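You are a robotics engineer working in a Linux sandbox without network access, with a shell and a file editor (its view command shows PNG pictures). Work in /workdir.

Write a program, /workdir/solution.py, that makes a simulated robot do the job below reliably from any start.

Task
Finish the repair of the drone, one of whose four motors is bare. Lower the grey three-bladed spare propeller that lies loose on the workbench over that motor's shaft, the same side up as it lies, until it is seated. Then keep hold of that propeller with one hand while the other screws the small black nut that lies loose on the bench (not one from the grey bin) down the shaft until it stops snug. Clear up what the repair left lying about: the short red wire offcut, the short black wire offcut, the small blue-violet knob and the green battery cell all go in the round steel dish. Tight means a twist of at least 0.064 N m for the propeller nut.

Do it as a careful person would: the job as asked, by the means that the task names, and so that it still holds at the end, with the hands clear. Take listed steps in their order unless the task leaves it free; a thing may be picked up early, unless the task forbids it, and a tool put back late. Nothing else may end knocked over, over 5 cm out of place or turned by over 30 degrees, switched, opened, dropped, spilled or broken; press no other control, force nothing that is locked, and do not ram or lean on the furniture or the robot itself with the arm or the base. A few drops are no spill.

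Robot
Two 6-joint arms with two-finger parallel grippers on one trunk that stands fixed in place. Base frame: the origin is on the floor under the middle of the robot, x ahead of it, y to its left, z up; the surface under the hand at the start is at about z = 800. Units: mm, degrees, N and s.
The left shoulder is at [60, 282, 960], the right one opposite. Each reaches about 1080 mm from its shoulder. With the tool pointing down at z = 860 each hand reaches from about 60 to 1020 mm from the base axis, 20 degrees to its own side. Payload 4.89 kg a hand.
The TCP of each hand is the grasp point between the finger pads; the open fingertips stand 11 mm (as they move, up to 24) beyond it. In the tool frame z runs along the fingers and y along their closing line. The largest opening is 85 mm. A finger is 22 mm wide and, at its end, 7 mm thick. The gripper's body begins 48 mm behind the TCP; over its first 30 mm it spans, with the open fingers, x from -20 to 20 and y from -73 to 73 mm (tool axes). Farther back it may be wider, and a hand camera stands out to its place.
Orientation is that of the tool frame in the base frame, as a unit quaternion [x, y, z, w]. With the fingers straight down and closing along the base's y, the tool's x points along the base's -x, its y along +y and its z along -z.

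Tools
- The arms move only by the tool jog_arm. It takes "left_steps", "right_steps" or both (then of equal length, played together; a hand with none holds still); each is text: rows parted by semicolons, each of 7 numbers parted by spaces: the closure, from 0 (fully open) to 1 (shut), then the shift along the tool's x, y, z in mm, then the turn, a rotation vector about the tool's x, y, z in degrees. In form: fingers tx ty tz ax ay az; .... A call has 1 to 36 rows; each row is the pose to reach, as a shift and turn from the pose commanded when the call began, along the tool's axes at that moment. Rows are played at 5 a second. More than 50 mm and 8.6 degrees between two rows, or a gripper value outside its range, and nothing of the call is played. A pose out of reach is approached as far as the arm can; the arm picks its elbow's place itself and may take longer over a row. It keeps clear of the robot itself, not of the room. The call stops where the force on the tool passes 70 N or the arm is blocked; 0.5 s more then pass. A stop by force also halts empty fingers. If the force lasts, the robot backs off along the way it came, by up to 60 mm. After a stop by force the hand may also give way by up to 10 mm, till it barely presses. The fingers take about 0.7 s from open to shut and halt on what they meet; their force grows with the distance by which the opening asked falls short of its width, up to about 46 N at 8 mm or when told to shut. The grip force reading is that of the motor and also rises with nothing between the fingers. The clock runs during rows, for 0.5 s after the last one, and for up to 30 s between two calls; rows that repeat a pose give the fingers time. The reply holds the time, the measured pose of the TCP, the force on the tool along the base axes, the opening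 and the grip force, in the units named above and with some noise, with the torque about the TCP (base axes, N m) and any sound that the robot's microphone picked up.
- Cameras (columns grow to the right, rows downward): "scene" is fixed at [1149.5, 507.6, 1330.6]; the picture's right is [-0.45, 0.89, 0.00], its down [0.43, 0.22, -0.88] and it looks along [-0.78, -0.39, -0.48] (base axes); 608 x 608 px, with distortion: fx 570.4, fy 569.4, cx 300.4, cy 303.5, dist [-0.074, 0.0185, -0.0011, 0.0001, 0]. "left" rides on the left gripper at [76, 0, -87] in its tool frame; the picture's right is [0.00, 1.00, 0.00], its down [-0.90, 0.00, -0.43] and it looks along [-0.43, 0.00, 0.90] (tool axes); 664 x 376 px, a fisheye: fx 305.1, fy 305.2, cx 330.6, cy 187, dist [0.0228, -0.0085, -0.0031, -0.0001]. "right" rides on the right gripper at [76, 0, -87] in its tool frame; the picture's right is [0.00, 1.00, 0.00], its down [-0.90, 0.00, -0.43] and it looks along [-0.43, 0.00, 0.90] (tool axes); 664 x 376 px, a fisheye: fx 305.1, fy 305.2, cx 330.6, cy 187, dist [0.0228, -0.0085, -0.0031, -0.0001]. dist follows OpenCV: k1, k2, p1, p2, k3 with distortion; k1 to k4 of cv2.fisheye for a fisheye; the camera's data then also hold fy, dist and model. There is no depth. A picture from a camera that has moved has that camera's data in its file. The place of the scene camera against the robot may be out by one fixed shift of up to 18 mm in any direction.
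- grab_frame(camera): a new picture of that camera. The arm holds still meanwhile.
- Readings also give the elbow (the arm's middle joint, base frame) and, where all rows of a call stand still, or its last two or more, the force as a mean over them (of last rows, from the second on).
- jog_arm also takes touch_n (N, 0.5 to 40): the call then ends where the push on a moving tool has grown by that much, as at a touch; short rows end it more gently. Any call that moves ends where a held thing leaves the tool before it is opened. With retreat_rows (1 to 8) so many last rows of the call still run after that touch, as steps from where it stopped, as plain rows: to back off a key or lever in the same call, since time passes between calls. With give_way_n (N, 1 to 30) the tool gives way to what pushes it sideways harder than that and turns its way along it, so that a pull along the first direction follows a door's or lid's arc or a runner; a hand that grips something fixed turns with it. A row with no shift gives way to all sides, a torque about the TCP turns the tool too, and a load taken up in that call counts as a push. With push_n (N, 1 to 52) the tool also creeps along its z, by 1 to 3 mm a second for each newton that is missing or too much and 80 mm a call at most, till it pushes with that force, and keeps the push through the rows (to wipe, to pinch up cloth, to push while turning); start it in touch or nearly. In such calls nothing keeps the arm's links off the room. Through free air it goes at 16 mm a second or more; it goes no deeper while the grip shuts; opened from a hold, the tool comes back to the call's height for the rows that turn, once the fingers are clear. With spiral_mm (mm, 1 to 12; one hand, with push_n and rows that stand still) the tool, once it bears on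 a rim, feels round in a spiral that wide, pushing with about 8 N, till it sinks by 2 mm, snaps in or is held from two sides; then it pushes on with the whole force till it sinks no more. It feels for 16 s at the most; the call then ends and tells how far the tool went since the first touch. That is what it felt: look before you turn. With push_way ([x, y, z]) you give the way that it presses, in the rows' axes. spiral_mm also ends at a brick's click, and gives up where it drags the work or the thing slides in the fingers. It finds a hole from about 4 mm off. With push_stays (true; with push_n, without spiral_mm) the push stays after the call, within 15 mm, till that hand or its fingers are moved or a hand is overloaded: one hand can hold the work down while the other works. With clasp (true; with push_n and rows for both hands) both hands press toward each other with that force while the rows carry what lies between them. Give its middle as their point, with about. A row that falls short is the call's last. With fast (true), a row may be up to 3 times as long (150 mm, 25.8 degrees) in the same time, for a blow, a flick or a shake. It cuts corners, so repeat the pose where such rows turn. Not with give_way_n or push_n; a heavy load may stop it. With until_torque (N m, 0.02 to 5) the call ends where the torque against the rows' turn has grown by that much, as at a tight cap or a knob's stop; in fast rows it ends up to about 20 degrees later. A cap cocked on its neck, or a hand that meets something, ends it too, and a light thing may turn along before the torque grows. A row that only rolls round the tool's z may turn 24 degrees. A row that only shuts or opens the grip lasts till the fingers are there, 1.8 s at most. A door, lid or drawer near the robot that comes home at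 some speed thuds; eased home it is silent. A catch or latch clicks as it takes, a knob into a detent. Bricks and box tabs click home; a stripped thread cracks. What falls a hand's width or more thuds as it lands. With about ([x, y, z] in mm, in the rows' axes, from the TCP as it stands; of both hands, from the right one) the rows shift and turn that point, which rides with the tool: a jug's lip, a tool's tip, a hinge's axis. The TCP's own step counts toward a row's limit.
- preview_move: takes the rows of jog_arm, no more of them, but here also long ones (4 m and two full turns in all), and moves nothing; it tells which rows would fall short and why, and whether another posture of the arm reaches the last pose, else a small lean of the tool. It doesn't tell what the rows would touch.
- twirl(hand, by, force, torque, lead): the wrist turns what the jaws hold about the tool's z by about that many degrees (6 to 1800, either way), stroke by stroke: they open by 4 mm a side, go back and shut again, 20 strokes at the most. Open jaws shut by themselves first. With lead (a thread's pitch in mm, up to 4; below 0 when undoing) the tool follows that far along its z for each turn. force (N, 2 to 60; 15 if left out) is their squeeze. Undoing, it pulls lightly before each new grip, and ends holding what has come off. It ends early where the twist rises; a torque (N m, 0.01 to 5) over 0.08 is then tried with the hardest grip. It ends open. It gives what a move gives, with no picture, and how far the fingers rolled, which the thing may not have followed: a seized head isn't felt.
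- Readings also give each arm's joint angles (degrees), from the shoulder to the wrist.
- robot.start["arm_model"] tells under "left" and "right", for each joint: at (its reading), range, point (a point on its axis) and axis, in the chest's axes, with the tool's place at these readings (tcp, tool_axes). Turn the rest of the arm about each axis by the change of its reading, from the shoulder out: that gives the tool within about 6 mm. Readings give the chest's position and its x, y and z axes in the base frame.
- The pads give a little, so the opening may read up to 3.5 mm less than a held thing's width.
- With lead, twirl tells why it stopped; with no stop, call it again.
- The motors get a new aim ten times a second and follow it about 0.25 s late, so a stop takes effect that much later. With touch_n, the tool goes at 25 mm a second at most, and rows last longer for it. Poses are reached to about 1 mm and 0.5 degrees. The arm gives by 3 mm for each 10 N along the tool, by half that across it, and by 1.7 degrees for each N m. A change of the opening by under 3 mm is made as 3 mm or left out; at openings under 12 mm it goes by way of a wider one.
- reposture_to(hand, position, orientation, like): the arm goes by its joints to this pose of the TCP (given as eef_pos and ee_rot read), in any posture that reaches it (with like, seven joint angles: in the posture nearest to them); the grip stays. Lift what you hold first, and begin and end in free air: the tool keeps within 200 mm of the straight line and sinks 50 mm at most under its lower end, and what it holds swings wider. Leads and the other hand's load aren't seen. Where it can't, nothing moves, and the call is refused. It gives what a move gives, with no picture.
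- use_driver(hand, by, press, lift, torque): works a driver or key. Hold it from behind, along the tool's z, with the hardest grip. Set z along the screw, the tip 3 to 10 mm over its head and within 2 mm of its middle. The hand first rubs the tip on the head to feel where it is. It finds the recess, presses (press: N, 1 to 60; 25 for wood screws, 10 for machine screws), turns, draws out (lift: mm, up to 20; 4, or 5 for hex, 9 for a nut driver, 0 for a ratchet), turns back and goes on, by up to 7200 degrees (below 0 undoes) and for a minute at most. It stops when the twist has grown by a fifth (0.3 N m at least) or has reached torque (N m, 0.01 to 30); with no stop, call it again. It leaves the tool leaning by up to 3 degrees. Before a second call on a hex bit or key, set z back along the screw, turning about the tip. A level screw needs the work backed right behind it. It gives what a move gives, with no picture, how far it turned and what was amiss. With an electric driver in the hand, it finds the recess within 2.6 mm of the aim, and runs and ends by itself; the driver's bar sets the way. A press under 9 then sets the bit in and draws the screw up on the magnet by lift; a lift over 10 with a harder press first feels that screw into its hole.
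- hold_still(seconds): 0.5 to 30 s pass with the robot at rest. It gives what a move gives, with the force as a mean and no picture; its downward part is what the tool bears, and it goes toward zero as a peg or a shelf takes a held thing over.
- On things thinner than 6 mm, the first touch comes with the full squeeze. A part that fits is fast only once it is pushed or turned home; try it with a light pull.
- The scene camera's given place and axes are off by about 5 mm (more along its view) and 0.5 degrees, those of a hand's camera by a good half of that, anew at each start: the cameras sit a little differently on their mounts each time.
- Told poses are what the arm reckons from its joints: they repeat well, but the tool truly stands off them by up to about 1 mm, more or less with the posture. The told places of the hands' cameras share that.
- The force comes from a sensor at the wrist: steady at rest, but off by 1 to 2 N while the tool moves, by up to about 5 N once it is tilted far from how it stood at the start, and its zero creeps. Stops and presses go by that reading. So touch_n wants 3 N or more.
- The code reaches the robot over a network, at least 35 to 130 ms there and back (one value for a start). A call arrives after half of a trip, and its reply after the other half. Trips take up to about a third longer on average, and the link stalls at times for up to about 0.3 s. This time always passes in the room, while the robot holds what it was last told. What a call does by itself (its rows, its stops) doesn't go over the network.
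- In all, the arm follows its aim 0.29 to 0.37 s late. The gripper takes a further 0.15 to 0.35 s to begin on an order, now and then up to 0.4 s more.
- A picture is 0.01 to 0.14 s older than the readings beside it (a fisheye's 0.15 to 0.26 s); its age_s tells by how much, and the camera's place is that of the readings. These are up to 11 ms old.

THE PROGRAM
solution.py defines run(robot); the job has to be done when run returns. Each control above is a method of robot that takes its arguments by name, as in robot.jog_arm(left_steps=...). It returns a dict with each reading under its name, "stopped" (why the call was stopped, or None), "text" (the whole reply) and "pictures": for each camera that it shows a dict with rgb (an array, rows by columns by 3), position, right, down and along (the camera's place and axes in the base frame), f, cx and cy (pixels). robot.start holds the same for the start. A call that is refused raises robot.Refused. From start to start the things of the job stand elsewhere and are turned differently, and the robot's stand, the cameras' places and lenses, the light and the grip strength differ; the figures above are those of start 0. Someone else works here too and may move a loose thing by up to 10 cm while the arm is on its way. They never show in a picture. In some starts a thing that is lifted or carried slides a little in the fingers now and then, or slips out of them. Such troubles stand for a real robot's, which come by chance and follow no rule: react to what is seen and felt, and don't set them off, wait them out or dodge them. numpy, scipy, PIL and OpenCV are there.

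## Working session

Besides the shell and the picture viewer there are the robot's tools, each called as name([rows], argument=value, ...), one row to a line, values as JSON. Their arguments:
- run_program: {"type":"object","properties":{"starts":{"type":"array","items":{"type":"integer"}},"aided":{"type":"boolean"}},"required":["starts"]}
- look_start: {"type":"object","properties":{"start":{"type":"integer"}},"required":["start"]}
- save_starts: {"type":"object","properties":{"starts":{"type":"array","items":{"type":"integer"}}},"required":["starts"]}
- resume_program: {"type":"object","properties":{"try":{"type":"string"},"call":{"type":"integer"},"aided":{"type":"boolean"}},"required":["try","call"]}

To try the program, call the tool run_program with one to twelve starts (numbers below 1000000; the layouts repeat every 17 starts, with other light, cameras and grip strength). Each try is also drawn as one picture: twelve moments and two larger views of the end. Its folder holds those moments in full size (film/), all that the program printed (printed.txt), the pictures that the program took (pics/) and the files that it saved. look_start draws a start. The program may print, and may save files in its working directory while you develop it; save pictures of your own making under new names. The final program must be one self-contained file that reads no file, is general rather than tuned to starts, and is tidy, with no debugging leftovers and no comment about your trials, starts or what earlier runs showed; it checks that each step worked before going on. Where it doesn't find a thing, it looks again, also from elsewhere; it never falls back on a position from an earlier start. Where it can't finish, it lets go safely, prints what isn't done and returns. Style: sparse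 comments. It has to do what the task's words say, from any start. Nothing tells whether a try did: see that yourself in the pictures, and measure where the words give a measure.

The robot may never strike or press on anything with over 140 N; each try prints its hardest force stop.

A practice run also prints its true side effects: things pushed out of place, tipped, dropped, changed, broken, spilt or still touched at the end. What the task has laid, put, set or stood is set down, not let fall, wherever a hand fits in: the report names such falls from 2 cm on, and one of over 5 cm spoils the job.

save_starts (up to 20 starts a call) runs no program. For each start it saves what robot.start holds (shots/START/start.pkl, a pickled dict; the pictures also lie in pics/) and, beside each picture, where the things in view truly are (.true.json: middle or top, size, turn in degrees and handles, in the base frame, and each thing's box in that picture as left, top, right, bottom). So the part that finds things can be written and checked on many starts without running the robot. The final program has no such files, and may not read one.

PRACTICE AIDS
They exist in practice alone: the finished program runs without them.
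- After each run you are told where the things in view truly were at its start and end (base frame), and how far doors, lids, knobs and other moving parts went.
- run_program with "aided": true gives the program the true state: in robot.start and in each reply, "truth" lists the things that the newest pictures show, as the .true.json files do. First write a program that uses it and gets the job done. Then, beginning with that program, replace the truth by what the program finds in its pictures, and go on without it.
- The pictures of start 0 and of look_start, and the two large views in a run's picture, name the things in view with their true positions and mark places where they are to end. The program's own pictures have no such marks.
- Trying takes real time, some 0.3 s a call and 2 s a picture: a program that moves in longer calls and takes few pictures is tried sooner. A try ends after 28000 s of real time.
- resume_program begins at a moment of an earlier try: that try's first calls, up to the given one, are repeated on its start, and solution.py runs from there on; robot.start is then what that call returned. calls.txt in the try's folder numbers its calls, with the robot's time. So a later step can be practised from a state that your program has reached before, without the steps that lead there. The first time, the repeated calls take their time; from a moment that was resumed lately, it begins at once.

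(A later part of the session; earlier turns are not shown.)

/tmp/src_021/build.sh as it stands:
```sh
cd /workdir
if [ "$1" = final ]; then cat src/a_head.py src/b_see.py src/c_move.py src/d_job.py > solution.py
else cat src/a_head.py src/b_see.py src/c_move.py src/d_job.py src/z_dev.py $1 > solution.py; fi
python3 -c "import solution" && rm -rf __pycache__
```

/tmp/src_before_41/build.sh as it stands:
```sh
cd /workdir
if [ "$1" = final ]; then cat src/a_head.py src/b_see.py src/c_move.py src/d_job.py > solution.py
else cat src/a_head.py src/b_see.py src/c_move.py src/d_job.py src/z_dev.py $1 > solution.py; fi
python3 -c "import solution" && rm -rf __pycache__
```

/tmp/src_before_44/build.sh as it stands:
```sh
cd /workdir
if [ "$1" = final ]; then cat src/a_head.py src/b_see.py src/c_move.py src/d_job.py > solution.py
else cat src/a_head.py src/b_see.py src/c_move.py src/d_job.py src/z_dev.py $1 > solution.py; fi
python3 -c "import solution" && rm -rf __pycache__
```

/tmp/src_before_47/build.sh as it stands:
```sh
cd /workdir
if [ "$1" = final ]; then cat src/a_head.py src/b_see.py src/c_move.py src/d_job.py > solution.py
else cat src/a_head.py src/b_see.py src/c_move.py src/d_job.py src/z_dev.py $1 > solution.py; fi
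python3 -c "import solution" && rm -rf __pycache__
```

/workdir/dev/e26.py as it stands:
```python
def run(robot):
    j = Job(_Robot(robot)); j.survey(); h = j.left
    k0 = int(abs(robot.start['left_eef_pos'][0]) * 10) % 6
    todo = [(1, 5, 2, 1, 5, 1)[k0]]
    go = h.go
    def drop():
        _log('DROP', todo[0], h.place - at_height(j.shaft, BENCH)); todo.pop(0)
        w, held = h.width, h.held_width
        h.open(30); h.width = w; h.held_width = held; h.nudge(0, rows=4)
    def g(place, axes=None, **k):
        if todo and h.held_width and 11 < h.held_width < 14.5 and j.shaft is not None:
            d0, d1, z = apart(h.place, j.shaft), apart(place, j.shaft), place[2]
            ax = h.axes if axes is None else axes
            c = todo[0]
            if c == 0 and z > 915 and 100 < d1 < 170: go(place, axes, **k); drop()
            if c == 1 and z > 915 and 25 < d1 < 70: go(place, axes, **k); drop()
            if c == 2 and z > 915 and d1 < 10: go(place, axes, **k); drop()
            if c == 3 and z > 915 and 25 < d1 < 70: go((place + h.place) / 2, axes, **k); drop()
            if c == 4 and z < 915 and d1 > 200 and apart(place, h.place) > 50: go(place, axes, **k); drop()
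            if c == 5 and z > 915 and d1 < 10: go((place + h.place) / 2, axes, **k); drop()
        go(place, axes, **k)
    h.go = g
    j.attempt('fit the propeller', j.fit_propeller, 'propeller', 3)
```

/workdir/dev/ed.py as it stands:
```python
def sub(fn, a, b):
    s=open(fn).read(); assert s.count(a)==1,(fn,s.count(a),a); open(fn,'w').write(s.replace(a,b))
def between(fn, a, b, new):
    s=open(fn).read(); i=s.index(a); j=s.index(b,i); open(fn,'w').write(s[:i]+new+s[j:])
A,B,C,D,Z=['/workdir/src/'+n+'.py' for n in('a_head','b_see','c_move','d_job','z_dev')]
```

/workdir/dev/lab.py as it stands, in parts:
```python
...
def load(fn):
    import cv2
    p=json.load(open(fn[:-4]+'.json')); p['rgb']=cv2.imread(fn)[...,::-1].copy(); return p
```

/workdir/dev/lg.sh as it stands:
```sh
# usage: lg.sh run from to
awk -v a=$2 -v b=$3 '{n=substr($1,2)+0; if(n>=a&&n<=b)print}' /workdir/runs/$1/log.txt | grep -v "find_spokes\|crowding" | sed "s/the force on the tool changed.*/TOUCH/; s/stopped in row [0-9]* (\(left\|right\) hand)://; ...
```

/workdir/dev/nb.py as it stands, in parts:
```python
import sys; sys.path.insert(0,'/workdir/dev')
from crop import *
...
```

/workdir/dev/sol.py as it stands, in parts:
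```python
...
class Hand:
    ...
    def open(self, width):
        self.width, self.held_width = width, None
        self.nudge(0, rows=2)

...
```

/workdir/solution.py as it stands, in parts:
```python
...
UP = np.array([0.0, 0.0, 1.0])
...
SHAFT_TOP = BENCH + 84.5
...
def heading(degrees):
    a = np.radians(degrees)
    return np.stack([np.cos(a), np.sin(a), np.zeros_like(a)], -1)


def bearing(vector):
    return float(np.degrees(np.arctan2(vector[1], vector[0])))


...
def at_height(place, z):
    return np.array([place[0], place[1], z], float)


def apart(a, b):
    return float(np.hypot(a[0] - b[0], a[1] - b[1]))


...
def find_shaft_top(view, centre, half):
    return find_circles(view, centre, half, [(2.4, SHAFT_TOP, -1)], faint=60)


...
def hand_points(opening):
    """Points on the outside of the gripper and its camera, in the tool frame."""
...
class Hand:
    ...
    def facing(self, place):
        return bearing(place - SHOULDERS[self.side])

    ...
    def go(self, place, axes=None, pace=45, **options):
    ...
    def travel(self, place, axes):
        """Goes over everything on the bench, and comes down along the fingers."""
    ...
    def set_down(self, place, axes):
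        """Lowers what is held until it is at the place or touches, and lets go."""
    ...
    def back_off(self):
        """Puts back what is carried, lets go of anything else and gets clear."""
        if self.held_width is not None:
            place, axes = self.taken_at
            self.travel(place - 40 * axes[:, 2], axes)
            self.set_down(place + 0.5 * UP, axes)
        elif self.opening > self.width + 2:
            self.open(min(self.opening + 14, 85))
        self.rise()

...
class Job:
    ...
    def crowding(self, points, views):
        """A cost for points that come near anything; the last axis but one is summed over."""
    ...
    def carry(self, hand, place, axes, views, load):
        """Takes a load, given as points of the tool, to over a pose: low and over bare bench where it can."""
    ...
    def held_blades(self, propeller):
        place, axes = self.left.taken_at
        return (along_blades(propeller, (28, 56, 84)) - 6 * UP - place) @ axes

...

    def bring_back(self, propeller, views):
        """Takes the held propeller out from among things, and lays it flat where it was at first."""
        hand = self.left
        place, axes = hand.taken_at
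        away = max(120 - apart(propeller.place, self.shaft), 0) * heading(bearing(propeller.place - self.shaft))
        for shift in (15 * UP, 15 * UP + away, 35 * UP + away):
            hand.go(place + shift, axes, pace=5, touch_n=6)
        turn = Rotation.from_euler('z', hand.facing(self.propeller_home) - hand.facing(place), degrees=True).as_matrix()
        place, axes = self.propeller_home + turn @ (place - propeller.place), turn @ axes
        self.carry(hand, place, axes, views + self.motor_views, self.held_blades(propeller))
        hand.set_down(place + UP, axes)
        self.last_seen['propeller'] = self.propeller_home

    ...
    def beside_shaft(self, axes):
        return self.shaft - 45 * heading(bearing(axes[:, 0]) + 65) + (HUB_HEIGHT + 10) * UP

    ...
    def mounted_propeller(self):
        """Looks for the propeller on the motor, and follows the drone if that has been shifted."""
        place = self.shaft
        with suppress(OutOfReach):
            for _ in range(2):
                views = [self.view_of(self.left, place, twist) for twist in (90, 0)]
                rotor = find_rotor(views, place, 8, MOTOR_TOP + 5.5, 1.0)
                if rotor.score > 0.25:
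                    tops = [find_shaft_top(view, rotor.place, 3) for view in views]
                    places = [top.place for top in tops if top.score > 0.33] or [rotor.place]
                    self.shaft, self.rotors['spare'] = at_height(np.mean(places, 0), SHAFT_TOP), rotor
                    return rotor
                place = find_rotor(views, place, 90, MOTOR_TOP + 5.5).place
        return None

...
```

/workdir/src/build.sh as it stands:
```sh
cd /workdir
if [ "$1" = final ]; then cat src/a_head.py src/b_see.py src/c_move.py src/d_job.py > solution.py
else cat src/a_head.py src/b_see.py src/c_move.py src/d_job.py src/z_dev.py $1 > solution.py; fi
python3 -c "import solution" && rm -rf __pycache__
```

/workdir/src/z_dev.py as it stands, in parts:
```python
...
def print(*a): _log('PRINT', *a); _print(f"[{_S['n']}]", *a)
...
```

```bash
cd /workdir; for r in runs/049_*; do echo "== $r"; grep -E "DROP|agreed \(propeller|bring_back|lies_free|draw_out|hub_in|PRINT" $r/log.txt | sed 's/.*agreed (propeller) -> S(//; s/ 808.  \]//; s/^\[[0-9]* [0-9]*s\]//; s/ () -> None//; s/ () ->//' | cut -c1-60 | tr '\n' ';' | sed 's/  */ /g' | cut -c1-1300; echo; done; sh dev/lg.sh 049_start408 235 266 150; sh dev/lg.sh 049_start407 66 113 150 | grep -v preview
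```

```text
== runs/049_start402
[363.98 332.33 a51 s3.00); DROP 5 [-22.24 -5.77 121.7 ]; PRINT fit the propeller: it slipped out of the fingers;[700.61 11.55 a-36 s3.00); hub_in_reach False; draw_out;[687.71 6.85 a-29 s3.00); hub_in_reach True; lies_free False; bring_back;[363.75 332.58 a6 s3.00); hub_in_reach True;

== runs/049_start404
[523.05 417.53 a-34 s3.00); PRINT fit the propeller: it slipped out of the fingers;[655.86 30.05 a-29 s3.00); hub_in_reach True; lies_free True; DROP 1 [-44.95 -9.21 124. ]; PRINT fit the propeller: it slipped out of the fingers;[757.82 19.5 a-38 s2.00); hub_in_reach False; draw_out;[751.43 14.5 a-40 s3.00); hub_in_reach False; draw_out;[753.48 12.56 a-40 s3.00); hub_in_reach False; draw_out;[749.29 7.77 a-37 s3.00); hub_in_reach True; lies_free False; bring_back;[524.81 416.73 a4 s3.00); hub_in_reach True;

== runs/049_start405
[468.23 335.42 a26 s3.00); DROP 1 [-44.43 -9.47 122.7 ]; PRINT fit the propeller: it slipped out of the fingers;[659.63 -30.69 a-35 s2.00); hub_in_reach False; draw_out;[662.27 -36.07 a-38 s3.00); hub_in_reach False; draw_out;[661.17 -40.41 a-40 s3.00); hub_in_reach False; draw_out;[664.28 -43.99 a-42 s3.00); hub_in_reach False; draw_out;[663.15 -48.36 a-38 s3.00); hub_in_reach False; draw_out; PRINT fit the propeller: it does not come free;[664.84 -52.51 a-40 s3.00); hub_in_reach False; draw_out;[665.97 -55.51 a-38 s3.00); hub_in_reach False; draw_out;[663.53 -63.16 a-44 s2.00); hub_in_reach False; draw_out;[661.56 -71.15 a-49 s2.00); hub_in_reach True; PRINT fit the propeller: the left hand did not get there (s; PRINT NOT DONE: fit the propeller;

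== runs/049_start407
[481.07 442.16 a57 s3.00); DROP 1 [-43.93 -12.32 123.7 ]; PRINT fit the propeller: it slipped out of the fingers; PRINT fit the propeller: the propeller is not on the motor;[705.05 57.15 a-33 s3.00); hub_in_reach False; draw_out;[700.75 67.24 a-37 s3.00); hub_in_reach False; draw_out;[696.08 83.38 a-41 s2.00); hub_in_reach False; draw_out;[691.42 82.56 a-44 s2.00); hub_in_reach False; draw_out;[689.73 89.31 a-45 s2.00); hub_in_reach False; draw_out; PRINT fit the propeller: it does not come free; PRINT NOT DONE: fit the propeller;

== runs/049_start408
[478.52 442.9 a5 s3.00); DROP 1 [-43.72 -13.47 123. ]; PRINT fit the propeller: it slipped out of the fingers;[715.54 60.14 a-30 s2.00); hub_in_reach False; draw_out;[718.27 56.42 a-33 s3.00); hub_in_reach False; draw_out;[718.36 54.78 a-34 s3.00); hub_in_reach False; draw_out;[718.91 56.42 a-32 s3.00); hub_in_reach False; draw_out;[718.68 56.52 a-32 s3.00); hub_in_reach False; draw_out; PRINT fit the propeller: it does not come free;[713. 51.75 a-28 s3.00); hub_in_reach False; draw_out;[712.84 50.45 a-28 s3.00); hub_in_reach False; draw_out;[699.87 34.43 a-33 s3.00); hub_in_reach True; lies_free False; PRINT fit the propeller: the left hand did not get there (s; PRINT getting clear: it slipped out of the fingers; PRINT NOT DONE: fit the propeller;

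[235 429s]   l  [662.1, 18.7, 852.7] F [-0.4, -0.9, 1.7] op 28.4
[236 431s]   l t8 [671.8, 24.7, 834.5] F [-0.1, -0.5, 1.2] op 28.4
[237 432s]   l t8 [675.0, 25.7, 831.1] F [-0.3, -0.2, 2.2] op 28.4
[238 433s]   l t8 [675.2, 26.7, 831.0] F [0.1, -0.4, 1.6] op 28.4
[239 435s]   l t6 [675.2, 26.2, 827.4] F [0.3, -0.9, 1.2] op 28.4
[240 437s]   l  [675.2, 26.7, 827.8] F [0.7, 0.1, 3.5] op 12.8
[241 439s]   l t6 [645.5, 7.5, 827.8] F [0.5, 0.2, 0.8] op 12.4
[242 441s]   l  [645.5, 7.5, 827.8] F [0.2, 0.0, 0.9] op 28.4
[242 441s] draw_out () -> None
[246 445s] TRUTH [('propeller', 691, 48, 805, -173.0, 0)]
[246 445s] find_rotor () -> S([698.49  34.25 805.  ] a88 s0.47)
[246 445s] find_rotor () -> S([698.49  34.41 805.  ] a88 s0.50)
[249 452s] find_rotor () -> S([699.18  35.79 805.  ] a86 s0.57)
[253 460s] find_rotor () -> S([702.29  36.8  805.  ] a89 s0.55)
[253 460s] find_hub () -> S([698.55  34.88 808.  ] a0 s0.36)
[253 460s] find_hub () -> S([700.04  33.29 808.  ] a0 s0.40)
[253 460s] find_hub () -> S([701.02  35.12 808.  ] a0 s0.30)
[253 460s] agreed (propeller) -> S([699.87  34.43 808.  ] a-33 s3.00)
[254 460s] roomiest () -> ([699.35  32.68 828.39],yaw-106/lean30)
[254 460s] hub_in_reach () -> True
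[255 460s] roomiest () -> ([699.35  32.68 828.39],yaw-106/lean30)
[257 469s]   l  [692.2, 8.9, 871.6] F [0.7, -0.3, 0.5] op 25.9
[258 469s] find_hub () -> S([699.49  34.29 808.  ] a0 s0.40)
[259 472s]   l t8 [698.2, 28.9, 834.7] F [0.0, -0.2, 1.1] op 25.9
[260 474s]   l t8 [698.8, 32.6, 832.4] F [0.0, -0.5, 0.6] op 25.9
[261 475s]   l t6 [698.6, 32.9, 828.4] F [-0.3, 0.3, 1.5] op 25.9
[262 477s]   l  [698.7, 32.9, 828.5] F [-0.1, 0.3, 1.9] op 13.1
[262 477s] lies_free () -> False
[263 479s]   l t6 [698.8, 32.8, 843.1] F [0.5, -1.2, 0.6] op 13.1
[264 481s]   l t6 [681.5, 19.3, 843.3] F [1.1, -0.8, 1.5] op 13.1  TOUCH
[264 481s] PRINT fit the propeller: the left hand did not get there ( TOUCH
[265 482s]   l  [662.1, -44.9, 958.9] F [0.4, -0.2, 1.0] op 0.0  the held thing left the tool
[265 482s] PRINT getting clear: it slipped out of the fingers
[265 482s] PRINT NOT DONE: fit the propeller
[265 482s] attempt (fit the propeller,propeller) -> False
[66 120s]   l  [616.9, 80.9, 923.0] F [-0.2, -0.1, -1.5] op 13.3
[67 123s]   l  [707.8, 65.1, 923.7] F [-0.5, -0.1, -1.6] op 13.3
[67 123s] DROP 1 [-43.93 -12.32 123.7 ]
[68 124s]   l  [707.8, 65.0, 923.6] F [-0.3, 0.2, -1.4] op 30.0
[69 126s]   l  [707.8, 65.0, 923.6] F [-0.2, -0.1, -1.1] op 0.0
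[69 126s] PRINT fit the propeller: it slipped out of the fingers
[73 130s] TRUTH [('propeller', 698, 43, 805, -51.0, 0)]
[76 132s] find_rotor () -> S([751.02  74.79 873.  ] a70 s0.02)
[76 132s] find_rotor () -> S([696.38  49.73 873.  ] a88 s0.23)
[82 140s] find_rotor () -> S([691.05  42.94 873.  ] a100 s0.25)
[82 140s] find_shaft_top () -> S([687.98  40.61 884.5 ] a0 s0.12)
[82 140s] find_shaft_top () -> S([687.85  45.24 884.5 ] a0 s0.09)
[84 145s]   l  [690.8, 43.1, 916.3] F [-0.1, 0.1, 0.7] op 7.0
[85 146s]   l t8 [690.8, 43.2, 912.3] F [0.4, 0.2, 0.4] op 7.0
[86 149s]   l t6 [690.9, 43.0, 898.2] F [0.3, 0.1, 0.4] op 7.0
[87 150s]   l  [690.8, 42.9, 895.5] F [0.4, 0.3, 0.6] op 7.0
[88 152s]   l  [690.8, 42.7, 893.1] F [0.4, 0.2, 0.3] op 7.0
[89 153s]   l  [690.7, 42.8, 890.3] F [0.4, 0.3, 0.4] op 7.0
[90 154s]   l  [690.9, 42.9, 888.0] F [0.1, 0.6, 0.1] op 7.0
[91 155s]   l  [690.7, 42.7, 885.1] F [0.1, 0.3, 0.3] op 7.0
[92 156s]   l  [690.8, 42.7, 882.5] F [-0.1, 0.1, 0.4] op 7.0
[93 157s]   l  [690.7, 42.8, 880.3] F [0.4, 0.2, 0.5] op 7.0
[94 158s]   l  [690.6, 42.6, 877.1] F [0.4, 0.3, 0.5] op 7.0
[95 159s]   l  [690.4, 42.8, 875.2] F [0.2, 0.2, 0.7] op 7.0
[96 160s]   l  [690.4, 42.8, 872.0] F [0.4, 0.2, 0.6] op 7.0
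[97 161s]   l  [690.5, 42.7, 869.0] F [0.2, 0.3, 0.4] op 7.0
[98 162s]   l  [691.3, 43.2, 867.0] F [0.4, -0.1, 0.6] op 7.0
[99 164s]   l  [691.3, 43.2, 867.0] F [0.5, 0.1, 0.4] op 7.0
[106 170s] find_rotor () -> S([689.72  41.22 873.  ] a100 s0.24)
[106 170s] find_rotor () -> S([694.2   34.53 873.  ] a90 s0.26)
[112 178s] find_rotor () -> S([694.4   29.81 873.  ] a88 s0.25)
[112 178s] find_rotor () -> S([694.44  31.39 873.  ] a90 s0.25)
[112 178s] PRINT fit the propeller: the propeller is not on the motor
```

```bash
cd /workdir && for r in runs/04[1-9]_* runs/033_*; do [ -f $r/log.txt ] && grep -B0 -A2 "find_rotor.* 873\. " $r/log.txt | grep -A2 "find_rotor.* 873\. " | awk '/find_rotor/{s=$NF; n=0; next} /find_shaft_top/{ if(s!=""){printf "%s/%s ", s, $NF; s=""}}'; done | tr -d 's)' | tr ' ' '\n' | sort | tr '\n' ' '; echo; grep -h "find_spokes" runs/04[1-9]_*/log.txt | tail -0; python3 - <<'EOF'
import pickle,glob
s=pickle.load(open(sorted(glob.glob('/workdir/shots/*/start.pkl'))[0],'rb'))
for j in s['arm_model']['left']['joints'] if 'joints' in s['arm_model']['left'] else s['arm_model']['left'].items(): print(j)
EOF
```

```text
0.25/0.05 0.25/0.12 0.26/0.04 0.35/0.61 0.37/0.60 0.38/0.57 0.38/0.62 0.39/0.59 0.39/0.59 0.39/0.60 0.42/0.52 0.42/0.53 0.42/0.54 0.42/0.55 0.43/0.57 0.44/0.46 0.44/0.49 0.44/0.50 0.44/0.52 0.45/0.48 0.45/0.48 0.45/0.52 0.46/0.51 0.47/0.45 
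('at', [-0.08, 10.03, 0.0, 86.78, 96.94, 89.91, -0.13])
('range', [[-170.0, 170.0], [-95.0, 112.0], [0.0, 0.0], [2.0, 164.0], [-66.0, 273.0], [-170.0, 170.0], [-175.0, 175.0]])
('point', [[60.0, 420.0, 0.0], [60.2, 282.0, 0.0], [60.2, 282.0, 0.0], [134.1, 413.1, 418.5], [523.3, 413.7, 372.0], [523.5, 286.7, 372.0], [623.7, 286.7, 272.2]])
('axis', [[0.0, 0.0, -1.0], [-0.0015, 1.0, 0.0], [0.0, 0.0, 0.0], [-0.0015, 1.0, 0.0], [0.0015, -1.0, 0.0], [1.0, 0.0015, 0.0023], [-0.0023, 0.0015, 1.0]])
('slides', [False, False, False, False, False, False, False])
('tcp', [624.0, 286.5, 130.2])
('tool_axes', [[-1.0, 0.0008, -0.0023], [0.0008, 1.0, -0.0015], [0.0023, -0.0015, -1.0]])
```

```bash
cd /workdir && cat > /tmp/p.py <<'EOF'
import sys; sys.path.insert(0,'/workdir/dev')
from ed import *
between(D, "    def bring_back(self", "        turn = Rotation.from_euler('z', hand.facing(self.propeller_home)", '''    def bring_back(self, propeller, views):
        """Takes the held propeller out from among things, and lays it flat where it was at first."""
        hand, views, blades = self.left, views + self.motor_views, self.held_blades(propeller)
        place, axes = hand.taken_at
        points = place + np.concatenate([hand_points(hand.opening), blades]) @ axes.T
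        ways = heading(bearing(propeller.place - self.shaft) + np.arange(-60, 61, 15.0))
        ways = [(15 * UP, 15 * UP + away, 35 * UP + away)
                for away in ways * max(130 - apart(propeller.place, self.shaft), 0)]
        for shift in ways[np.argmin(self.crowding(points + np.array(ways)[:, :, None], views).sum(1))]:
            hand.go(place + shift, axes, pace=5, touch_n=6)
''')
sub(D, "self.carry(hand, place, axes, views + self.motor_views, self.held_blades(propeller))\n        hand.set_down", "self.carry(hand, place, axes, views, blades)\n        hand.set_down")
sub(D, "self.shaft - 45 * heading", "self.shaft - 66 * heading")
sub(D, """                if rotor.score > 0.25:
                    tops = [find_shaft_top(view, rotor.place, 3) for view in views]
                    places = [top.place for top in tops if top.score > 0.33] or [rotor.place]
                    self.shaft, self.rotors['spare'] = at_height(np.mean(places, 0), SHAFT_TOP), rotor
                    return rotor
""", """                tops = [find_shaft_top(view, rotor.place, 3) for view in views]
                tops = [top.place for top in tops if top.score > 0.33]
                if rotor.score > 0.25 and (tops or apart(rotor.place, self.shaft) < 5):
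                    self.shaft, self.rotors['spare'] = at_height(np.mean(tops or [rotor.place], 0), SHAFT_TOP), rotor
                    return rotor
""")
sub(C, """            self.travel(place - 40 * axes[:, 2], axes)
            self.set_down(place + 0.5""", """            if self.place[2] > place[2] + 20:
                self.travel(place - 40 * axes[:, 2], axes)
            self.set_down(place + 0.5""")
EOF
python3 /tmp/p.py && sed -i 's/todo = \[(1, 5, 2, 1, 5, 1)\[k0\]\]/todo = [(1, 5, 2, 1, 5, 1)[k0], (2, 1, 1, 5, 1, 2)[k0]]/; s/, 3)$/, 5)/; s/25 < d1 < 70/25 < d1 < 80/' dev/e26.py && sh src/build.sh dev/e26.py && python3 -c "import ast;ast.parse(open('solution.py').read())"
```

```text
(no output)
```

run_program(starts=[402,405,407,408,410], aided=true)

```text
start 402: the program ran to its end; ended at 483 s after 289 calls; force stops 0; side effects: none; picture: runs/050_start402/film.png
truly, at the start (base frame, mm): drone motor middle [752.0, 27.0, 859.0], turned to 0.0 degrees (shut 0.0, open 360.0); clockwise spare propeller middle [366.0, 348.0, 805.0], turned 151.0 degrees; lithium cell middle [427.0, -88.0, 809.0], turned -58.0 degrees; steel parts dish middle [498.0, -249.0, 815.0], turned -178.0 degrees; control knob middle [609.0, -26.0, 810.0], turned -72.0 degrees; wire offcut middle [570.0, 58.0, 802.0], turned -172.0 degrees; wire offcut middle [654.0, -70.0, 802.0], turned -86.0 degrees; propeller nut middle [701.0, -160.0, 879.0], turned 180.0 degrees; anticlockwise propeller middle [692.0, -147.0, 873.0], turned 180.0 degrees; pitch stick middle [688.0, 314.0, 861.0], turned to 0.0 degrees (shut -28.0, open 28.0); deep kit box catch middle [635.0, -304.0, 854.0], turned to 90.0 degrees (shut 0.0, open 90.0); drone motor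 middle [701.0, -160.0, 859.0], turned to -0.0 degrees (shut 0.0, open 360.0); glass fuse middle [596.0, 250.0, 802.0], turned -90.0 degrees; joystick module middle [662.0, -344.0, 851.0], turned 67.0 degrees; deep kit box catch middle [601.0, -385.0, 854.0], turned to 90.0 degrees (shut 0.0, open 90.0); radio power switch middle [684.0, 364.0, 846.0], slid to -0.0 (shut 0.0, open 8.0)
truly, at the end (base frame, mm): drone motor middle [752.0, 27.0, 859.0], turned to -0.5 degrees (shut 0.0, open 360.0); clockwise spare propeller middle [744.0, 13.0, 873.0], turned -54.0 degrees; lithium cell middle [427.0, -88.0, 809.0], turned -58.0 degrees; steel parts dish middle [498.0, -249.0, 815.0], turned -178.0 degrees; control knob middle [571.0, -7.0, 810.0], turned -73.0 degrees; wire offcut middle [570.0, 58.0, 802.0], turned -172.0 degrees; wire offcut middle [654.0, -70.0, 802.0], turned -86.0 degrees; test probe middle [706.0, 115.0, 805.0], turned 177.0 degrees; quadcopter drone middle [850.0, -98.0, 858.0], turned 166.0 degrees; test probe middle [716.0, 171.0, 805.0], turned 174.0 degrees; propeller nut middle [701.0, -160.0, 879.0], turned 180.0 degrees; drone battery plug middle [811.0, -167.0, 897.0], turned 166.0 degrees; anticlockwise propeller middle [692.0, -147.0, 873.0], turned 180.0 degrees; black battery lead middle [823.0, -168.0, 915.0]; drone power socket middle [811.0, -167.0, 885.0], turned 166.0 degrees; drone motor middle [701.0, -160.0, 859.0], turned to -0.0 degrees (shut 0.0, open 360.0)
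truly, parts that move: drone motor turns from 0 (shut) to 360 (open) degrees: 0 at the start, -1.7 to 0 on the way, -0.5 at the end; pitch stick turns from -28 (shut) to 28 (open) degrees: 0 at the start, 0 to 0 on the way, 0 at the end; deep kit box catch turns from 0 (shut) to 90 (open) degrees: 90 at the start, 90 to 90 on the way, 90 at the end; drone motor turns from 0 (shut) to 360 (open) degrees: -0 at the start, -0 to -0 on the way, -0 at the end; deep kit box catch turns from 0 (shut) to 90 (open) degrees: 90 at the start, 90 to 90 on the way, 90 at the end; radio power switch slides from 0 (shut) to 8 (open) mm: -0 at the start, -0 to -0 on the way, -0 at the end; drone motor turns from 0 (shut) to 360 (open) degrees: 0 at the start, -1.3 to 0 on the way, -0.5 at the end; deep kit box catch turns from 0 (shut) to 90 (open) degrees: 90 at the start, 90 to 90 on the way, 90 at the end
[71] fit the propeller: it slipped out of the fingers
[189] fit the propeller: it slipped out of the fingers

start 405: the program ran to its end; ended at 266 s after 165 calls; force stops 0; side effects: none; picture: runs/050_start405/film.png
truly, at the start (base frame, mm): drone motor middle [702.0, -23.0, 859.0], turned to 0.0 degrees (shut 0.0, open 360.0); clockwise spare propeller middle [452.0, 335.0, 805.0], turned -114.0 degrees; lithium cell middle [298.0, -173.0, 809.0], turned 155.0 degrees; steel parts dish middle [403.0, -358.0, 815.0], turned 127.0 degrees; control knob middle [508.0, -137.0, 810.0], turned 173.0 degrees; wire offcut middle [484.0, -47.0, 802.0], turned 75.0 degrees; wire offcut middle [562.0, -238.0, 802.0], turned 19.0 degrees; servo horn middle [637.0, -491.0, 866.0], turned to -0.0 degrees (shut -90.0, open 90.0); servo lead middle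 [613.0, -486.0, 863.0]; servo middle [643.0, -489.0, 851.0], turned 173.0 degrees; harness wire middle [685.0, -540.0, 851.0]; servo plug middle [566.0, -438.0, 857.0], turned 167.0 degrees; harness wire middle [691.0, -538.0, 850.0]; harness plug middle [675.0, -509.0, 842.0], turned 147.0 degrees; harness wire middle [637.0, -473.0, 840.0]; relay middle [655.0, -428.0, 846.0], turned 170.0 degrees
truly, at the end (base frame, mm): drone motor middle [702.0, -23.0, 859.0], turned to 0.1 degrees (shut 0.0, open 360.0); clockwise spare propeller middle [694.0, -9.0, 873.0], turned -175.0 degrees; lithium cell middle [298.0, -173.0, 809.0], turned 155.0 degrees; steel parts dish middle [403.0, -358.0, 815.0], turned 127.0 degrees; control knob middle [508.0, -137.0, 810.0], turned 173.0 degrees; wire offcut middle [484.0, -47.0, 802.0], turned 75.0 degrees; wire offcut middle [562.0, -238.0, 802.0], turned 19.0 degrees; test probe middle [656.0, 65.0, 805.0], turned 177.0 degrees; quadcopter drone middle [800.0, -148.0, 858.0], turned 166.0 degrees; propeller nut middle [651.0, -210.0, 879.0], turned 180.0 degrees; test probe middle [666.0, 121.0, 805.0], turned 174.0 degrees; drone battery plug middle [761.0, -217.0, 897.0], turned 166.0 degrees; anticlockwise propeller middle [642.0, -197.0, 873.0], turned 180.0 degrees; black battery lead middle [773.0, -218.0, 915.0]; black power lead middle [766.0, -200.0, 858.0]; drone power socket middle [761.0, -217.0, 885.0], turned 166.0 degrees
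truly, parts that move: drone motor turns from 0 (shut) to 360 (open) degrees: 0 at the start, -0.1 to 0.1 on the way, 0.1 at the end; servo horn turns from -90 (shut) to 90 (open) degrees: -0 at the start, -0 to -0 on the way, -0 at the end; deep kit box catch turns from 0 (shut) to 90 (open) degrees: 90 at the start, 90 to 90 on the way, 90 at the end; pitch stick turns from -28 (shut) to 28 (open) degrees: 0 at the start, 0 to 0 on the way, 0 at the end; deep kit box catch turns from 0 (shut) to 90 (open) degrees: 90 at the start, 90 to 90 on the way, 90 at the end; thumb stick turns from -25 (shut) to 25 (open) degrees: -0 at the start, -0 to -0 on the way, -0 at the end; throttle stick turns from -28 (shut) to 28 (open) degrees: -28 at the start, -28 to -28 on the way, -28 at the end; radio power switch slides from 0 (shut) to 8 (open) mm: -0 at the start, -0 to -0 on the way, -0 at the end
[69] fit the propeller: it slipped out of the fingers
[141] fit the propeller: it slipped out of the fingers

start 407: the program ran to its end; ended at 268 s after 169 calls; force stops 0; side effects: none; picture: runs/050_start407/film.png
truly, at the start (base frame, mm): drone motor middle [752.0, 77.0, 859.0], turned to 0.0 degrees (shut 0.0, open 360.0); clockwise spare propeller middle [467.0, 434.0, 805.0], turned -83.0 degrees; lithium cell middle [410.0, -88.0, 809.0], turned -166.0 degrees; steel parts dish middle [444.0, -211.0, 815.0], turned 95.0 degrees; control knob middle [532.0, -61.0, 810.0], turned 159.0 degrees; wire offcut middle [470.0, 26.0, 802.0], turned 161.0 degrees; wire offcut middle [580.0, 9.0, 802.0], turned 168.0 degrees; pitch stick middle [688.0, 364.0, 861.0], turned to 0.0 degrees (shut -28.0, open 28.0); throttle stick middle [676.0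, 456.0, 858.0], turned to -28.0 degrees (shut -28.0, open 28.0); radio power switch middle [684.0, 414.0, 846.0], slid to -0.0 (shut 0.0, open 8.0); arming switch middle [720.0, 472.0, 858.0], turned to -0.0 degrees (shut 0.0, open 40.0); radio transmitter middle [690.0, 410.0, 821.0], turned -90.0 degrees; deep kit box catch middle [636.0, -254.0, 854.0], turned to 90.0 degrees (shut 0.0, open 90.0); propeller nut middle [701.0, -110.0, 879.0], turned -180.0 degrees; anticlockwise propeller middle [692.0, -97.0, 873.0], turned -180.0 degrees; deep kit box catch middle [601.0, -334.0, 854.0], turned to 90.0 degrees (shut 0.0, open 90.0)
truly, at the end (base frame, mm): drone motor middle [752.0, 77.0, 859.0], turned to -0.1 degrees (shut 0.0, open 360.0); clockwise spare propeller middle [743.0, 91.0, 873.0], turned -170.0 degrees; lithium cell middle [410.0, -88.0, 809.0], turned -166.0 degrees; steel parts dish middle [444.0, -211.0, 815.0], turned 95.0 degrees; control knob middle [532.0, -61.0, 810.0], turned 159.0 degrees; wire offcut middle [470.0, 26.0, 802.0], turned 161.0 degrees; wire offcut middle [580.0, 9.0, 802.0], turned 168.0 degrees; test probe middle [706.0, 165.0, 805.0], turned 177.0 degrees; quadcopter drone middle [850.0, -48.0, 858.0], turned 166.0 degrees; propeller nut middle [701.0, -110.0, 879.0], turned -180.0 degrees; test probe middle [716.0, 221.0, 805.0], turned 174.0 degrees; drone battery plug middle [811.0, -117.0, 897.0], turned 166.0 degrees; anticlockwise propeller middle [692.0, -97.0, 873.0], turned -180.0 degrees; black battery lead middle [823.0, -118.0, 915.0]; black power lead middle [816.0, -100.0, 858.0]; drone power socket middle [811.0, -117.0, 885.0], turned 166.0 degrees
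truly, parts that move: drone motor turns from 0 (shut) to 360 (open) degrees: 0 at the start, -0.1 to 0 on the way, -0.1 at the end; pitch stick turns from -28 (shut) to 28 (open) degrees: 0 at the start, 0 to 0 on the way, 0 at the end; throttle stick turns from -28 (shut) to 28 (open) degrees: -28 at the start, -28 to -28 on the way, -28 at the end; radio power switch slides from 0 (shut) to 8 (open) mm: -0 at the start, -0 to -0 on the way, -0 at the end; arming switch turns from 0 (shut) to 40 (open) degrees: -0 at the start, -0 to -0 on the way, -0 at the end; deep kit box catch turns from 0 (shut) to 90 (open) degrees: 90 at the start, 90 to 90 on the way, 90 at the end; deep kit box catch turns from 0 (shut) to 90 (open) degrees: 90 at the start, 90 to 90 on the way, 90 at the end; voltage knob turns from 0 (shut) to 270 (open) degrees: 0 at the start, 0 to 0 on the way, 0 at the end
[69] fit the propeller: it slipped out of the fingers
[146] fit the propeller: it slipped out of the fingers

start 408: the program ran to its end; ended at 665 s after 371 calls; force stops 1, the hardest at 70 N; side effects: none; picture: runs/050_start408/film.png
truly, at the start (base frame, mm): drone motor middle [752.0, 77.0, 859.0], turned to 0.0 degrees (shut 0.0, open 360.0); clockwise spare propeller middle [481.0, 427.0, 805.0], turned -15.0 degrees; lithium cell middle [319.0, -85.0, 809.0], turned 17.0 degrees; steel parts dish middle [481.0, -291.0, 815.0], turned -122.0 degrees; control knob middle [386.0, -76.0, 810.0], turned -37.0 degrees; wire offcut middle [436.0, 1.0, 802.0], turned -35.0 degrees; wire offcut middle [503.0, -39.0, 802.0], turned -57.0 degrees; deep kit box catch middle [635.0, -254.0, 854.0], turned to 90.0 degrees (shut 0.0, open 90.0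); joystick module middle [662.0, -294.0, 851.0], turned 67.0 degrees; thumb stick middle [675.0, -300.0, 851.0], turned to -0.0 degrees (shut -25.0, open 25.0); buzzer middle [706.0, -286.0, 846.0], turned 170.0 degrees; servo plug middle [616.0, -338.0, 857.0], turned 167.0 degrees; propeller nut middle [701.0, -110.0, 879.0], turned 180.0 degrees; sensor board middle [681.0, -239.0, 833.0], turned -113.0 degrees; relay middle [705.0, -328.0, 846.0], turned 170.0 degrees; deep kit box catch middle [601.0, -335.0, 854.0], turned to 90.0 degrees (shut 0.0, open 90.0)
truly, at the end (base frame, mm): drone motor middle [752.0, 77.0, 859.0], turned to 6.7 degrees (shut 0.0, open 360.0); clockwise spare propeller middle [743.0, 64.0, 873.0], turned -58.0 degrees; lithium cell middle [319.0, -85.0, 809.0], turned 17.0 degrees; steel parts dish middle [481.0, -291.0, 815.0], turned -122.0 degrees; control knob middle [386.0, -76.0, 810.0], turned -37.0 degrees; wire offcut middle [436.0, 1.0, 802.0], turned -35.0 degrees; wire offcut middle [503.0, -39.0, 802.0], turned -57.0 degrees; test probe middle [706.0, 165.0, 805.0], turned 177.0 degrees; quadcopter drone middle [850.0, -48.0, 858.0], turned 166.0 degrees; test probe middle [716.0, 221.0, 805.0], turned 174.0 degrees; propeller nut middle [701.0, -110.0, 879.0], turned 180.0 degrees; drone battery plug middle [811.0, -117.0, 897.0], turned 166.0 degrees; anticlockwise propeller middle [692.0, -97.0, 873.0], turned 180.0 degrees; black battery lead middle [823.0, -118.0, 915.0]; black power lead middle [816.0, -100.0, 858.0]; drone power socket middle [811.0, -117.0, 885.0], turned 166.0 degrees
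truly, parts that move: drone motor turns from 0 (shut) to 360 (open) degrees: 0 at the start, 0 to 6.7 on the way, 6.7 at the end; deep kit box catch turns from 0 (shut) to 90 (open) degrees: 90 at the start, 90 to 90 on the way, 90 at the end; thumb stick turns from -25 (shut) to 25 (open) degrees: -0 at the start, -0 to -0 on the way, -0 at the end; deep kit box catch turns from 0 (shut) to 90 (open) degrees: 90 at the start, 90 to 90 on the way, 90 at the end; pitch stick turns from -28 (shut) to 28 (open) degrees: 0 at the start, 0 to 0 on the way, 0 at the end; supply power button slides from 0 (shut) to 3 (open) mm: -0 at the start, -0 to -0 on the way, -0 at the end; deep kit box catch turns from 0 (shut) to 90 (open) degrees: 90 at the start, 90 to 90 on the way, 90 at the end; radio power switch slides from 0 (shut) to 8 (open) mm: -0 at the start, -0 to -0 on the way, -0 at the end
[68] fit the propeller: it slipped out of the fingers
[142] fit the propeller: it slipped out of the fingers
[259] fit the propeller: it does not come free

start 410: the program ran to its end; ended at 274 s after 165 calls; force stops 0; side effects: none; picture: runs/050_start410/film.png
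truly, at the start (base frame, mm): drone motor middle [752.0, 27.0, 859.0], turned to 0.0 degrees (shut 0.0, open 360.0); clockwise spare propeller middle [417.0, 424.0, 805.0], turned -28.0 degrees; lithium cell middle [451.0, -89.0, 809.0], turned -116.0 degrees; steel parts dish middle [479.0, -269.0, 815.0], turned -122.0 degrees; control knob middle [524.0, -134.0, 810.0], turned -32.0 degrees; wire offcut middle [536.0, 38.0, 802.0], turned 123.0 degrees; wire offcut middle [641.0, -132.0, 802.0], turned 155.0 degrees; deep kit box catch middle [635.0, -304.0, 854.0], turned to 90.0 degrees (shut 0.0, open 90.0); deep kit box catch middle [601.0, -385.0, 854.0], turned to 90.0 degrees (shut 0.0, open 90.0); servo plug middle [616.0, -388.0, 857.0], turned 167.0 degrees; propeller nut middle [701.0, -160.0, 879.0], turned 180.0 degrees; joystick module middle [662.0, -344.0, 851.0], turned 67.0 degrees; anticlockwise propeller middle [692.0, -147.0, 873.0], turned 180.0 degrees; thumb stick middle [675.0, -350.0, 851.0], turned to -0.0 degrees (shut -25.0, open 25.0); drone motor middle [701.0, -160.0, 859.0], turned to -0.0 degrees (shut 0.0, open 360.0); sensor board middle [681.0, -289.0, 833.0], turned -113.0 degrees
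truly, at the end (base frame, mm): drone motor middle [752.0, 27.0, 859.0], turned to 3.1 degrees (shut 0.0, open 360.0); clockwise spare propeller middle [743.0, 13.0, 873.0], turned -57.0 degrees; lithium cell middle [451.0, -89.0, 809.0], turned -116.0 degrees; steel parts dish middle [479.0, -269.0, 815.0], turned -122.0 degrees; control knob middle [524.0, -134.0, 810.0], turned -32.0 degrees; wire offcut middle [536.0, 38.0, 802.0], turned 123.0 degrees; wire offcut middle [641.0, -132.0, 802.0], turned 155.0 degrees; test probe middle [706.0, 115.0, 805.0], turned 177.0 degrees; quadcopter drone middle [850.0, -98.0, 858.0], turned 166.0 degrees; propeller nut middle [701.0, -160.0, 879.0], turned 180.0 degrees; drone battery plug middle [811.0, -167.0, 897.0], turned 166.0 degrees; test probe middle [716.0, 171.0, 805.0], turned 174.0 degrees; anticlockwise propeller middle [692.0, -147.0, 873.0], turned 180.0 degrees; black battery lead middle [823.0, -168.0, 915.0]; black power lead middle [816.0, -150.0, 858.0]; drone power socket middle [811.0, -167.0, 885.0], turned 166.0 degrees
truly, parts that move: drone motor turns from 0 (shut) to 360 (open) degrees: 0 at the start, -0.1 to 2.4 on the way, 2.4 at the end; deep kit box catch turns from 0 (shut) to 90 (open) degrees: 90 at the start, 90 to 90 on the way, 90 at the end; deep kit box catch turns from 0 (shut) to 90 (open) degrees: 90 at the start, 90 to 90 on the way, 90 at the end; thumb stick turns from -25 (shut) to 25 (open) degrees: -0 at the start, -0 to -0 on the way, -0 at the end; drone motor turns from 0 (shut) to 360 (open) degrees: -0 at the start, -0 to -0 on the way, 0 at the end; drone motor turns from 0 (shut) to 360 (open) degrees: 0 at the start, -0.1 to 3.1 on the way, 3.1 at the end;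 supply power button slides from 0 (shut) to 3 (open) mm: -0 at the start, -0 to -0 on the way, -0 at the end; pitch stick turns from -28 (shut) to 28 (open) degrees: 0 at the start, 0 to 0 on the way, 0 at the end
[68] fit the propeller: it slipped out of the fingers
[141] fit the propeller: it slipped out of the fingers
```

```bash
cd /workdir; for r in runs/050_*; do echo "== $r"; grep -E "DROP|agreed \(propeller|bring_back|lies_free|draw_out|hub_in|PRINT|lower_onto|aim_hub" $r/log.txt | sed 's/.*agreed (propeller) -> S(//; s/ 808.  \]//; s/^\[[0-9]* [0-9]*s\]//; s/ () -> None//; s/ () ->//; s/PRINT fit the propeller: //; s/hub_in_reach/HIR/' | cut -c1-40 | tr '\n' ';' | sed 's/  */ /g' | cut -c1-1100; echo; done; grep -n -B7 -A5 "70 N\|force limit\|passed" runs/050_start408/log.txt | cut -c1-220 | head -40; grep "find_spokes" runs/050_start405/log.txt | tail -3
```

```text
== runs/050_start402
[363.69 332.18 a50 s3.00); aim_hub [-10.26 0.16 17.87]; DROP 5 [-32.04 -7.12 121.6 ]; it slipped out of the fingers;[721.24 -1.24 a-43 s2.00); HIR False; draw_out;[718.97 -1.12 a-43 s3.00); HIR False; draw_out;[700.45 -5.74 a-35 s3.00); HIR True; lies_free False; bring_back;[362.8 331.94 a2 s3.00); HIR True; DROP 1 [-64.94 -15.72 122.5 ]; it slipped out of the fingers;[691.58 9.14 a-37 s3.00); HIR True; lies_free False; bring_back;[364.03 332.82 a-2 s3.00); HIR True; aim_hub [-10. -0.17 17.44]; lower_onto_shaft 14.90;

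== runs/050_start405
[468.08 335.04 a25 s3.00); DROP 1 [-65.05 -13.8 123.9 ]; it slipped out of the fingers;[635.45 -30.49 a-31 s3.00); HIR True; lies_free False; bring_back;[468.88 333.72 a8 s3.00); HIR True; aim_hub [-8.99 0.08 18.04]; DROP 2 [ -0.55 0.42 120. ]; it slipped out of the fingers;

== runs/050_start407
[481.22 441.95 a57 s3.00); DROP 1 [-63.48 -19.9 123.7 ]; it slipped out of the fingers;[685.95 48.54 a-34 s3.00); HIR True; lies_free False; bring_back;[481.21 441.44 a9 s3.00); HIR True; aim_hub [-9.37 0.1 17.92]; DROP 2 [ -0.4 0.19 119.9 ]; it slipped out of the fingers;

== runs/050_start408
[478.5 442.56 a5 s3.00); DROP 1 [-63.62 -20.51 122.8 ]; it slipped out of the fingers;[685.87 47.05 a-33 s3.00); HIR True; lies_free False; bring_back;[479.56 442.22 a9 s3.00); HIR True; aim_hub [-9.27 -0.87 17.97]; DROP 5 [-32.9 -9.93 121.2 ]; it slipped out of the fingers;[727.1 66.07 a-36 s2.00); HIR False; draw_out;[724.94 66.66 a-33 s2.00); HIR False; draw_out;[721.15 62.21 a-31 s2.00); HIR False; draw_out;[720.71 57.53 a-33 s3.00); HIR False; draw_out;[723.44 54.72 a-32 s3.00); HIR False; draw_out; it does not come free;[725.91 56.85 a-29 s2.00); HIR False; draw_out;[705.47 36.69 a-35 s3.00); HIR True; lies_free False; bring_back;[478.77 442.19 a9 s3.00); HIR True; aim_hub [-9.42 -0.8 18.01]; lower_onto_shaft 14.70;

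== runs/050_start410
[418.27 439.31 a-8 s3.00); DROP 1 [-65.13 -15.47 121.8 ]; it slipped out of the fingers;[677.76 6.29 a-19 s3.00); HIR True; lies_free False; bring_back;[418.57 439.24 a33 s3.00); HIR True; aim_hub [-9.82 0.44 17.89]; DROP 2 [ -0.01 0.71 120.8 ]; it slipped out of the fingers;

194-[207 364s] hub_in_reach () -> False
195-[207 364s] crowding min/median/max (0.00,0.00,666.87)
196-[208 364s] roomiest () -> ([687.84  43.93 825.26],yaw29/lean0)
197-[211 375s]   l  [687.7, 43.7, 855.9] F [0.4, -0.2, 0.9] op 28.4
198-[212 377s]   l {'touch_n': 8} [687.9, 43.9, 832.6] F [-0.2, 0.3, 0.9] op 28.4
199-[213 378s]   l {'touch_n': 8} [687.6, 43.7, 829.2] F [-0.5, -0.1, 1.0] op 28.4
200-[214 380s]   l {'touch_n': 6} [687.6, 43.5, 825.6] F [0.2, -0.6, 1.0] op 28.4
201:[215 381s]   l  [687.6, 43.3, 829.1] F [0.2, 1.0, 5.8] op 9.2 stops so far: 1, the hardest at 70 N stopped in row 1 (left hand): the force on the tool passed its limit at 70 N (the readings are from after the stop); 
202:[216 382s]   l {'touch_n': 6} [685.1, 41.8, 829.3] F [-0.4, 0.0, 0.7] op 7.6 stops so far: 1, the hardest at 70 N stopped in row 4 (left hand): the force on the tool changed by as much as was asked; the commanded pos
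203:[217 384s]   l  [685.2, 41.8, 829.3] F [0.1, -0.3, -0.2] op 27.5 stops so far: 1, the hardest at 70 N
204-[217 384s] draw_out () -> None
205:[219 386s]   l  [684.6, 42.1, 960.0] F [-0.6, -0.3, 0.4] op 85.1 stops so far: 1, the hardest at 70 N
206:[220 387s]   l  [721.5, 62.6, 960.1] F [-0.2, -0.4, -0.2] op 85.1 stops so far: 1, the hardest at 70 N
207-[221 387s] TRUTH [('propeller', 738, 55, 805, 70.0, 0)]
208-[221 387s] find_rotor () -> S([722.79  68.49 805.  ] a92 s0.49)
209-[221 387s] find_rotor () -> S([724.12  67.65 805.  ] a92 s0.50)
210:[223 394s]   l  [732.1, 24.0, 959.3] F [-0.1, -0.5, 0.3] op 85.1 stops so far: 1, the hardest at 70 N
211-[224 394s] find_rotor () -> S([718.72  52.01 805.  ] a86 s0.53)
212:[226 401s]   l  [747.9, 72.4, 960.0] F [0.3, -0.4, 0.3] op 85.1 stops so far: 1, the hardest at 70 N
213:[227 403s]   l  [755.7, 98.6, 959.8] F [-0.6, 0.0, 1.0] op 85.1 stops so far: 1, the hardest at 70 N
214-[228 403s] find_rotor () -> S([715.8   48.32 805.  ] a82 s0.38)
215-[228 403s] find_hub () -> S([722.43  68.39 808.  ] a0 s0.07)
216-[228 403s] find_hub () -> S([721.77  53.88 808.  ] a0 s0.31)
217-[228 403s] find_hub () -> S([717.94  50.31 808.  ] a0 s0.19)
218-[228 403s] agreed (propeller) -> S([720.71  57.53 808.  ] a-33 s3.00)
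219-[228 403s] hub_in_reach () -> False
220-[228 403s] crowding min/median/max (0.00,0.00,557.27)
221-[229 403s] roomiest () -> ([686.87  40.23 825.26],yaw27/lean0)
222:[230 411s]   l  [693.4, 46.0, 960.7] F [0.6, 0.3, 0.4] op 28.1 stops so far: 1, the hardest at 70 N
223:[231 412s]   l  [687.2, 40.5, 959.7] F [1.0, 0.4, 0.5] op 28.1 stops so far: 1, the hardest at 70 N
224:[232 414s]   l  [687.3, 40.4, 856.0] F [-0.2, 0.4, 1.1] op 28.1 stops so far: 1, the hardest at 70 N
225:[233 416s]   l {'touch_n': 8} [686.7, 40.1, 832.8] F [0.2, 0.3, 0.5] op 28.1 stops so far: 1, the hardest at 70 N
226:[234 418s]   l {'touch_n': 8} [686.7, 39.8, 829.0] F [-0.5, -0.1, 1.0] op 28.1 stops so far: 1, the hardest at 70 N
227:[235 419s]   l {'touch_n': 6} [686.5, 39.9, 825.4] F [-0.4, -0.3, 1.3] op 28.1 stops so far: 1, the hardest at 70 N
228:[236 421s]   l  [686.6, 39.5, 828.1] F [-2.7, 0.9, 6.8] op 10.8 stops so far: 1, the hardest at 70 N
229:[237 422s]   l {'touch_n': 6} [686.1, 39.3, 830.0] F [-1.8, 1.2, 4.9] op 8.5 stops so far: 1, the hardest at 70 N stopped in row 3 (left hand): the force on the tool changed by as much as was asked; the commanded pos
230:[238 424s]   l  [686.1, 39.5, 828.7] F [0.4, -0.5, -0.2] op 28.4 stops so far: 1, the hardest at 70 N
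231-[238 424s] draw_out () -> None
232:[240 426s]   l  [685.8, 39.6, 959.8] F [0.6, 0.3, 0.0] op 85.1 stops so far: 1, the hardest at 70 N
233:[241 428s]   l  [720.7, 57.9, 959.1] F [-0.3, -0.3, 0.5] op 85.1 stops so far: 1, the hardest at 70 N
[41 55s] find_spokes () -> S([702.29 -23.12 867.5 ] a57 s0.41)
[41 55s] find_spokes () -> S([702.13 -22.48 867.5 ] a57 s0.45)
[138 230s] find_spokes () -> S([700.85 -22.32 867.5 ] a57 s0.48)
```

```bash
cd /workdir && sh src/build.sh final && cp solution.py dev/sol.py && awk 'length>120' solution.py; python3 -m pyflakes solution.py 2>&1 | head; python3 - <<'EOF'
import re,collections
s=open('/workdir/solution.py').read()
names=re.findall(r'def (\w+)',s)+re.findall(r'^([A-Z_]+) =',s,re.M)+re.findall(r'self\.(\w+) *[,=]',s)
print([n for n in set(names) if len(re.findall(r'\b'+n+r'\b',s))<2])
EOF
wc -l solution.py; tail -5 solution.py
```

```text
python3.13: No module named pyflakes
[]
1295 solution.py
        self.attempt('move the right hand away', self.right.park)


def run(robot):
    Job(robot).run()
```

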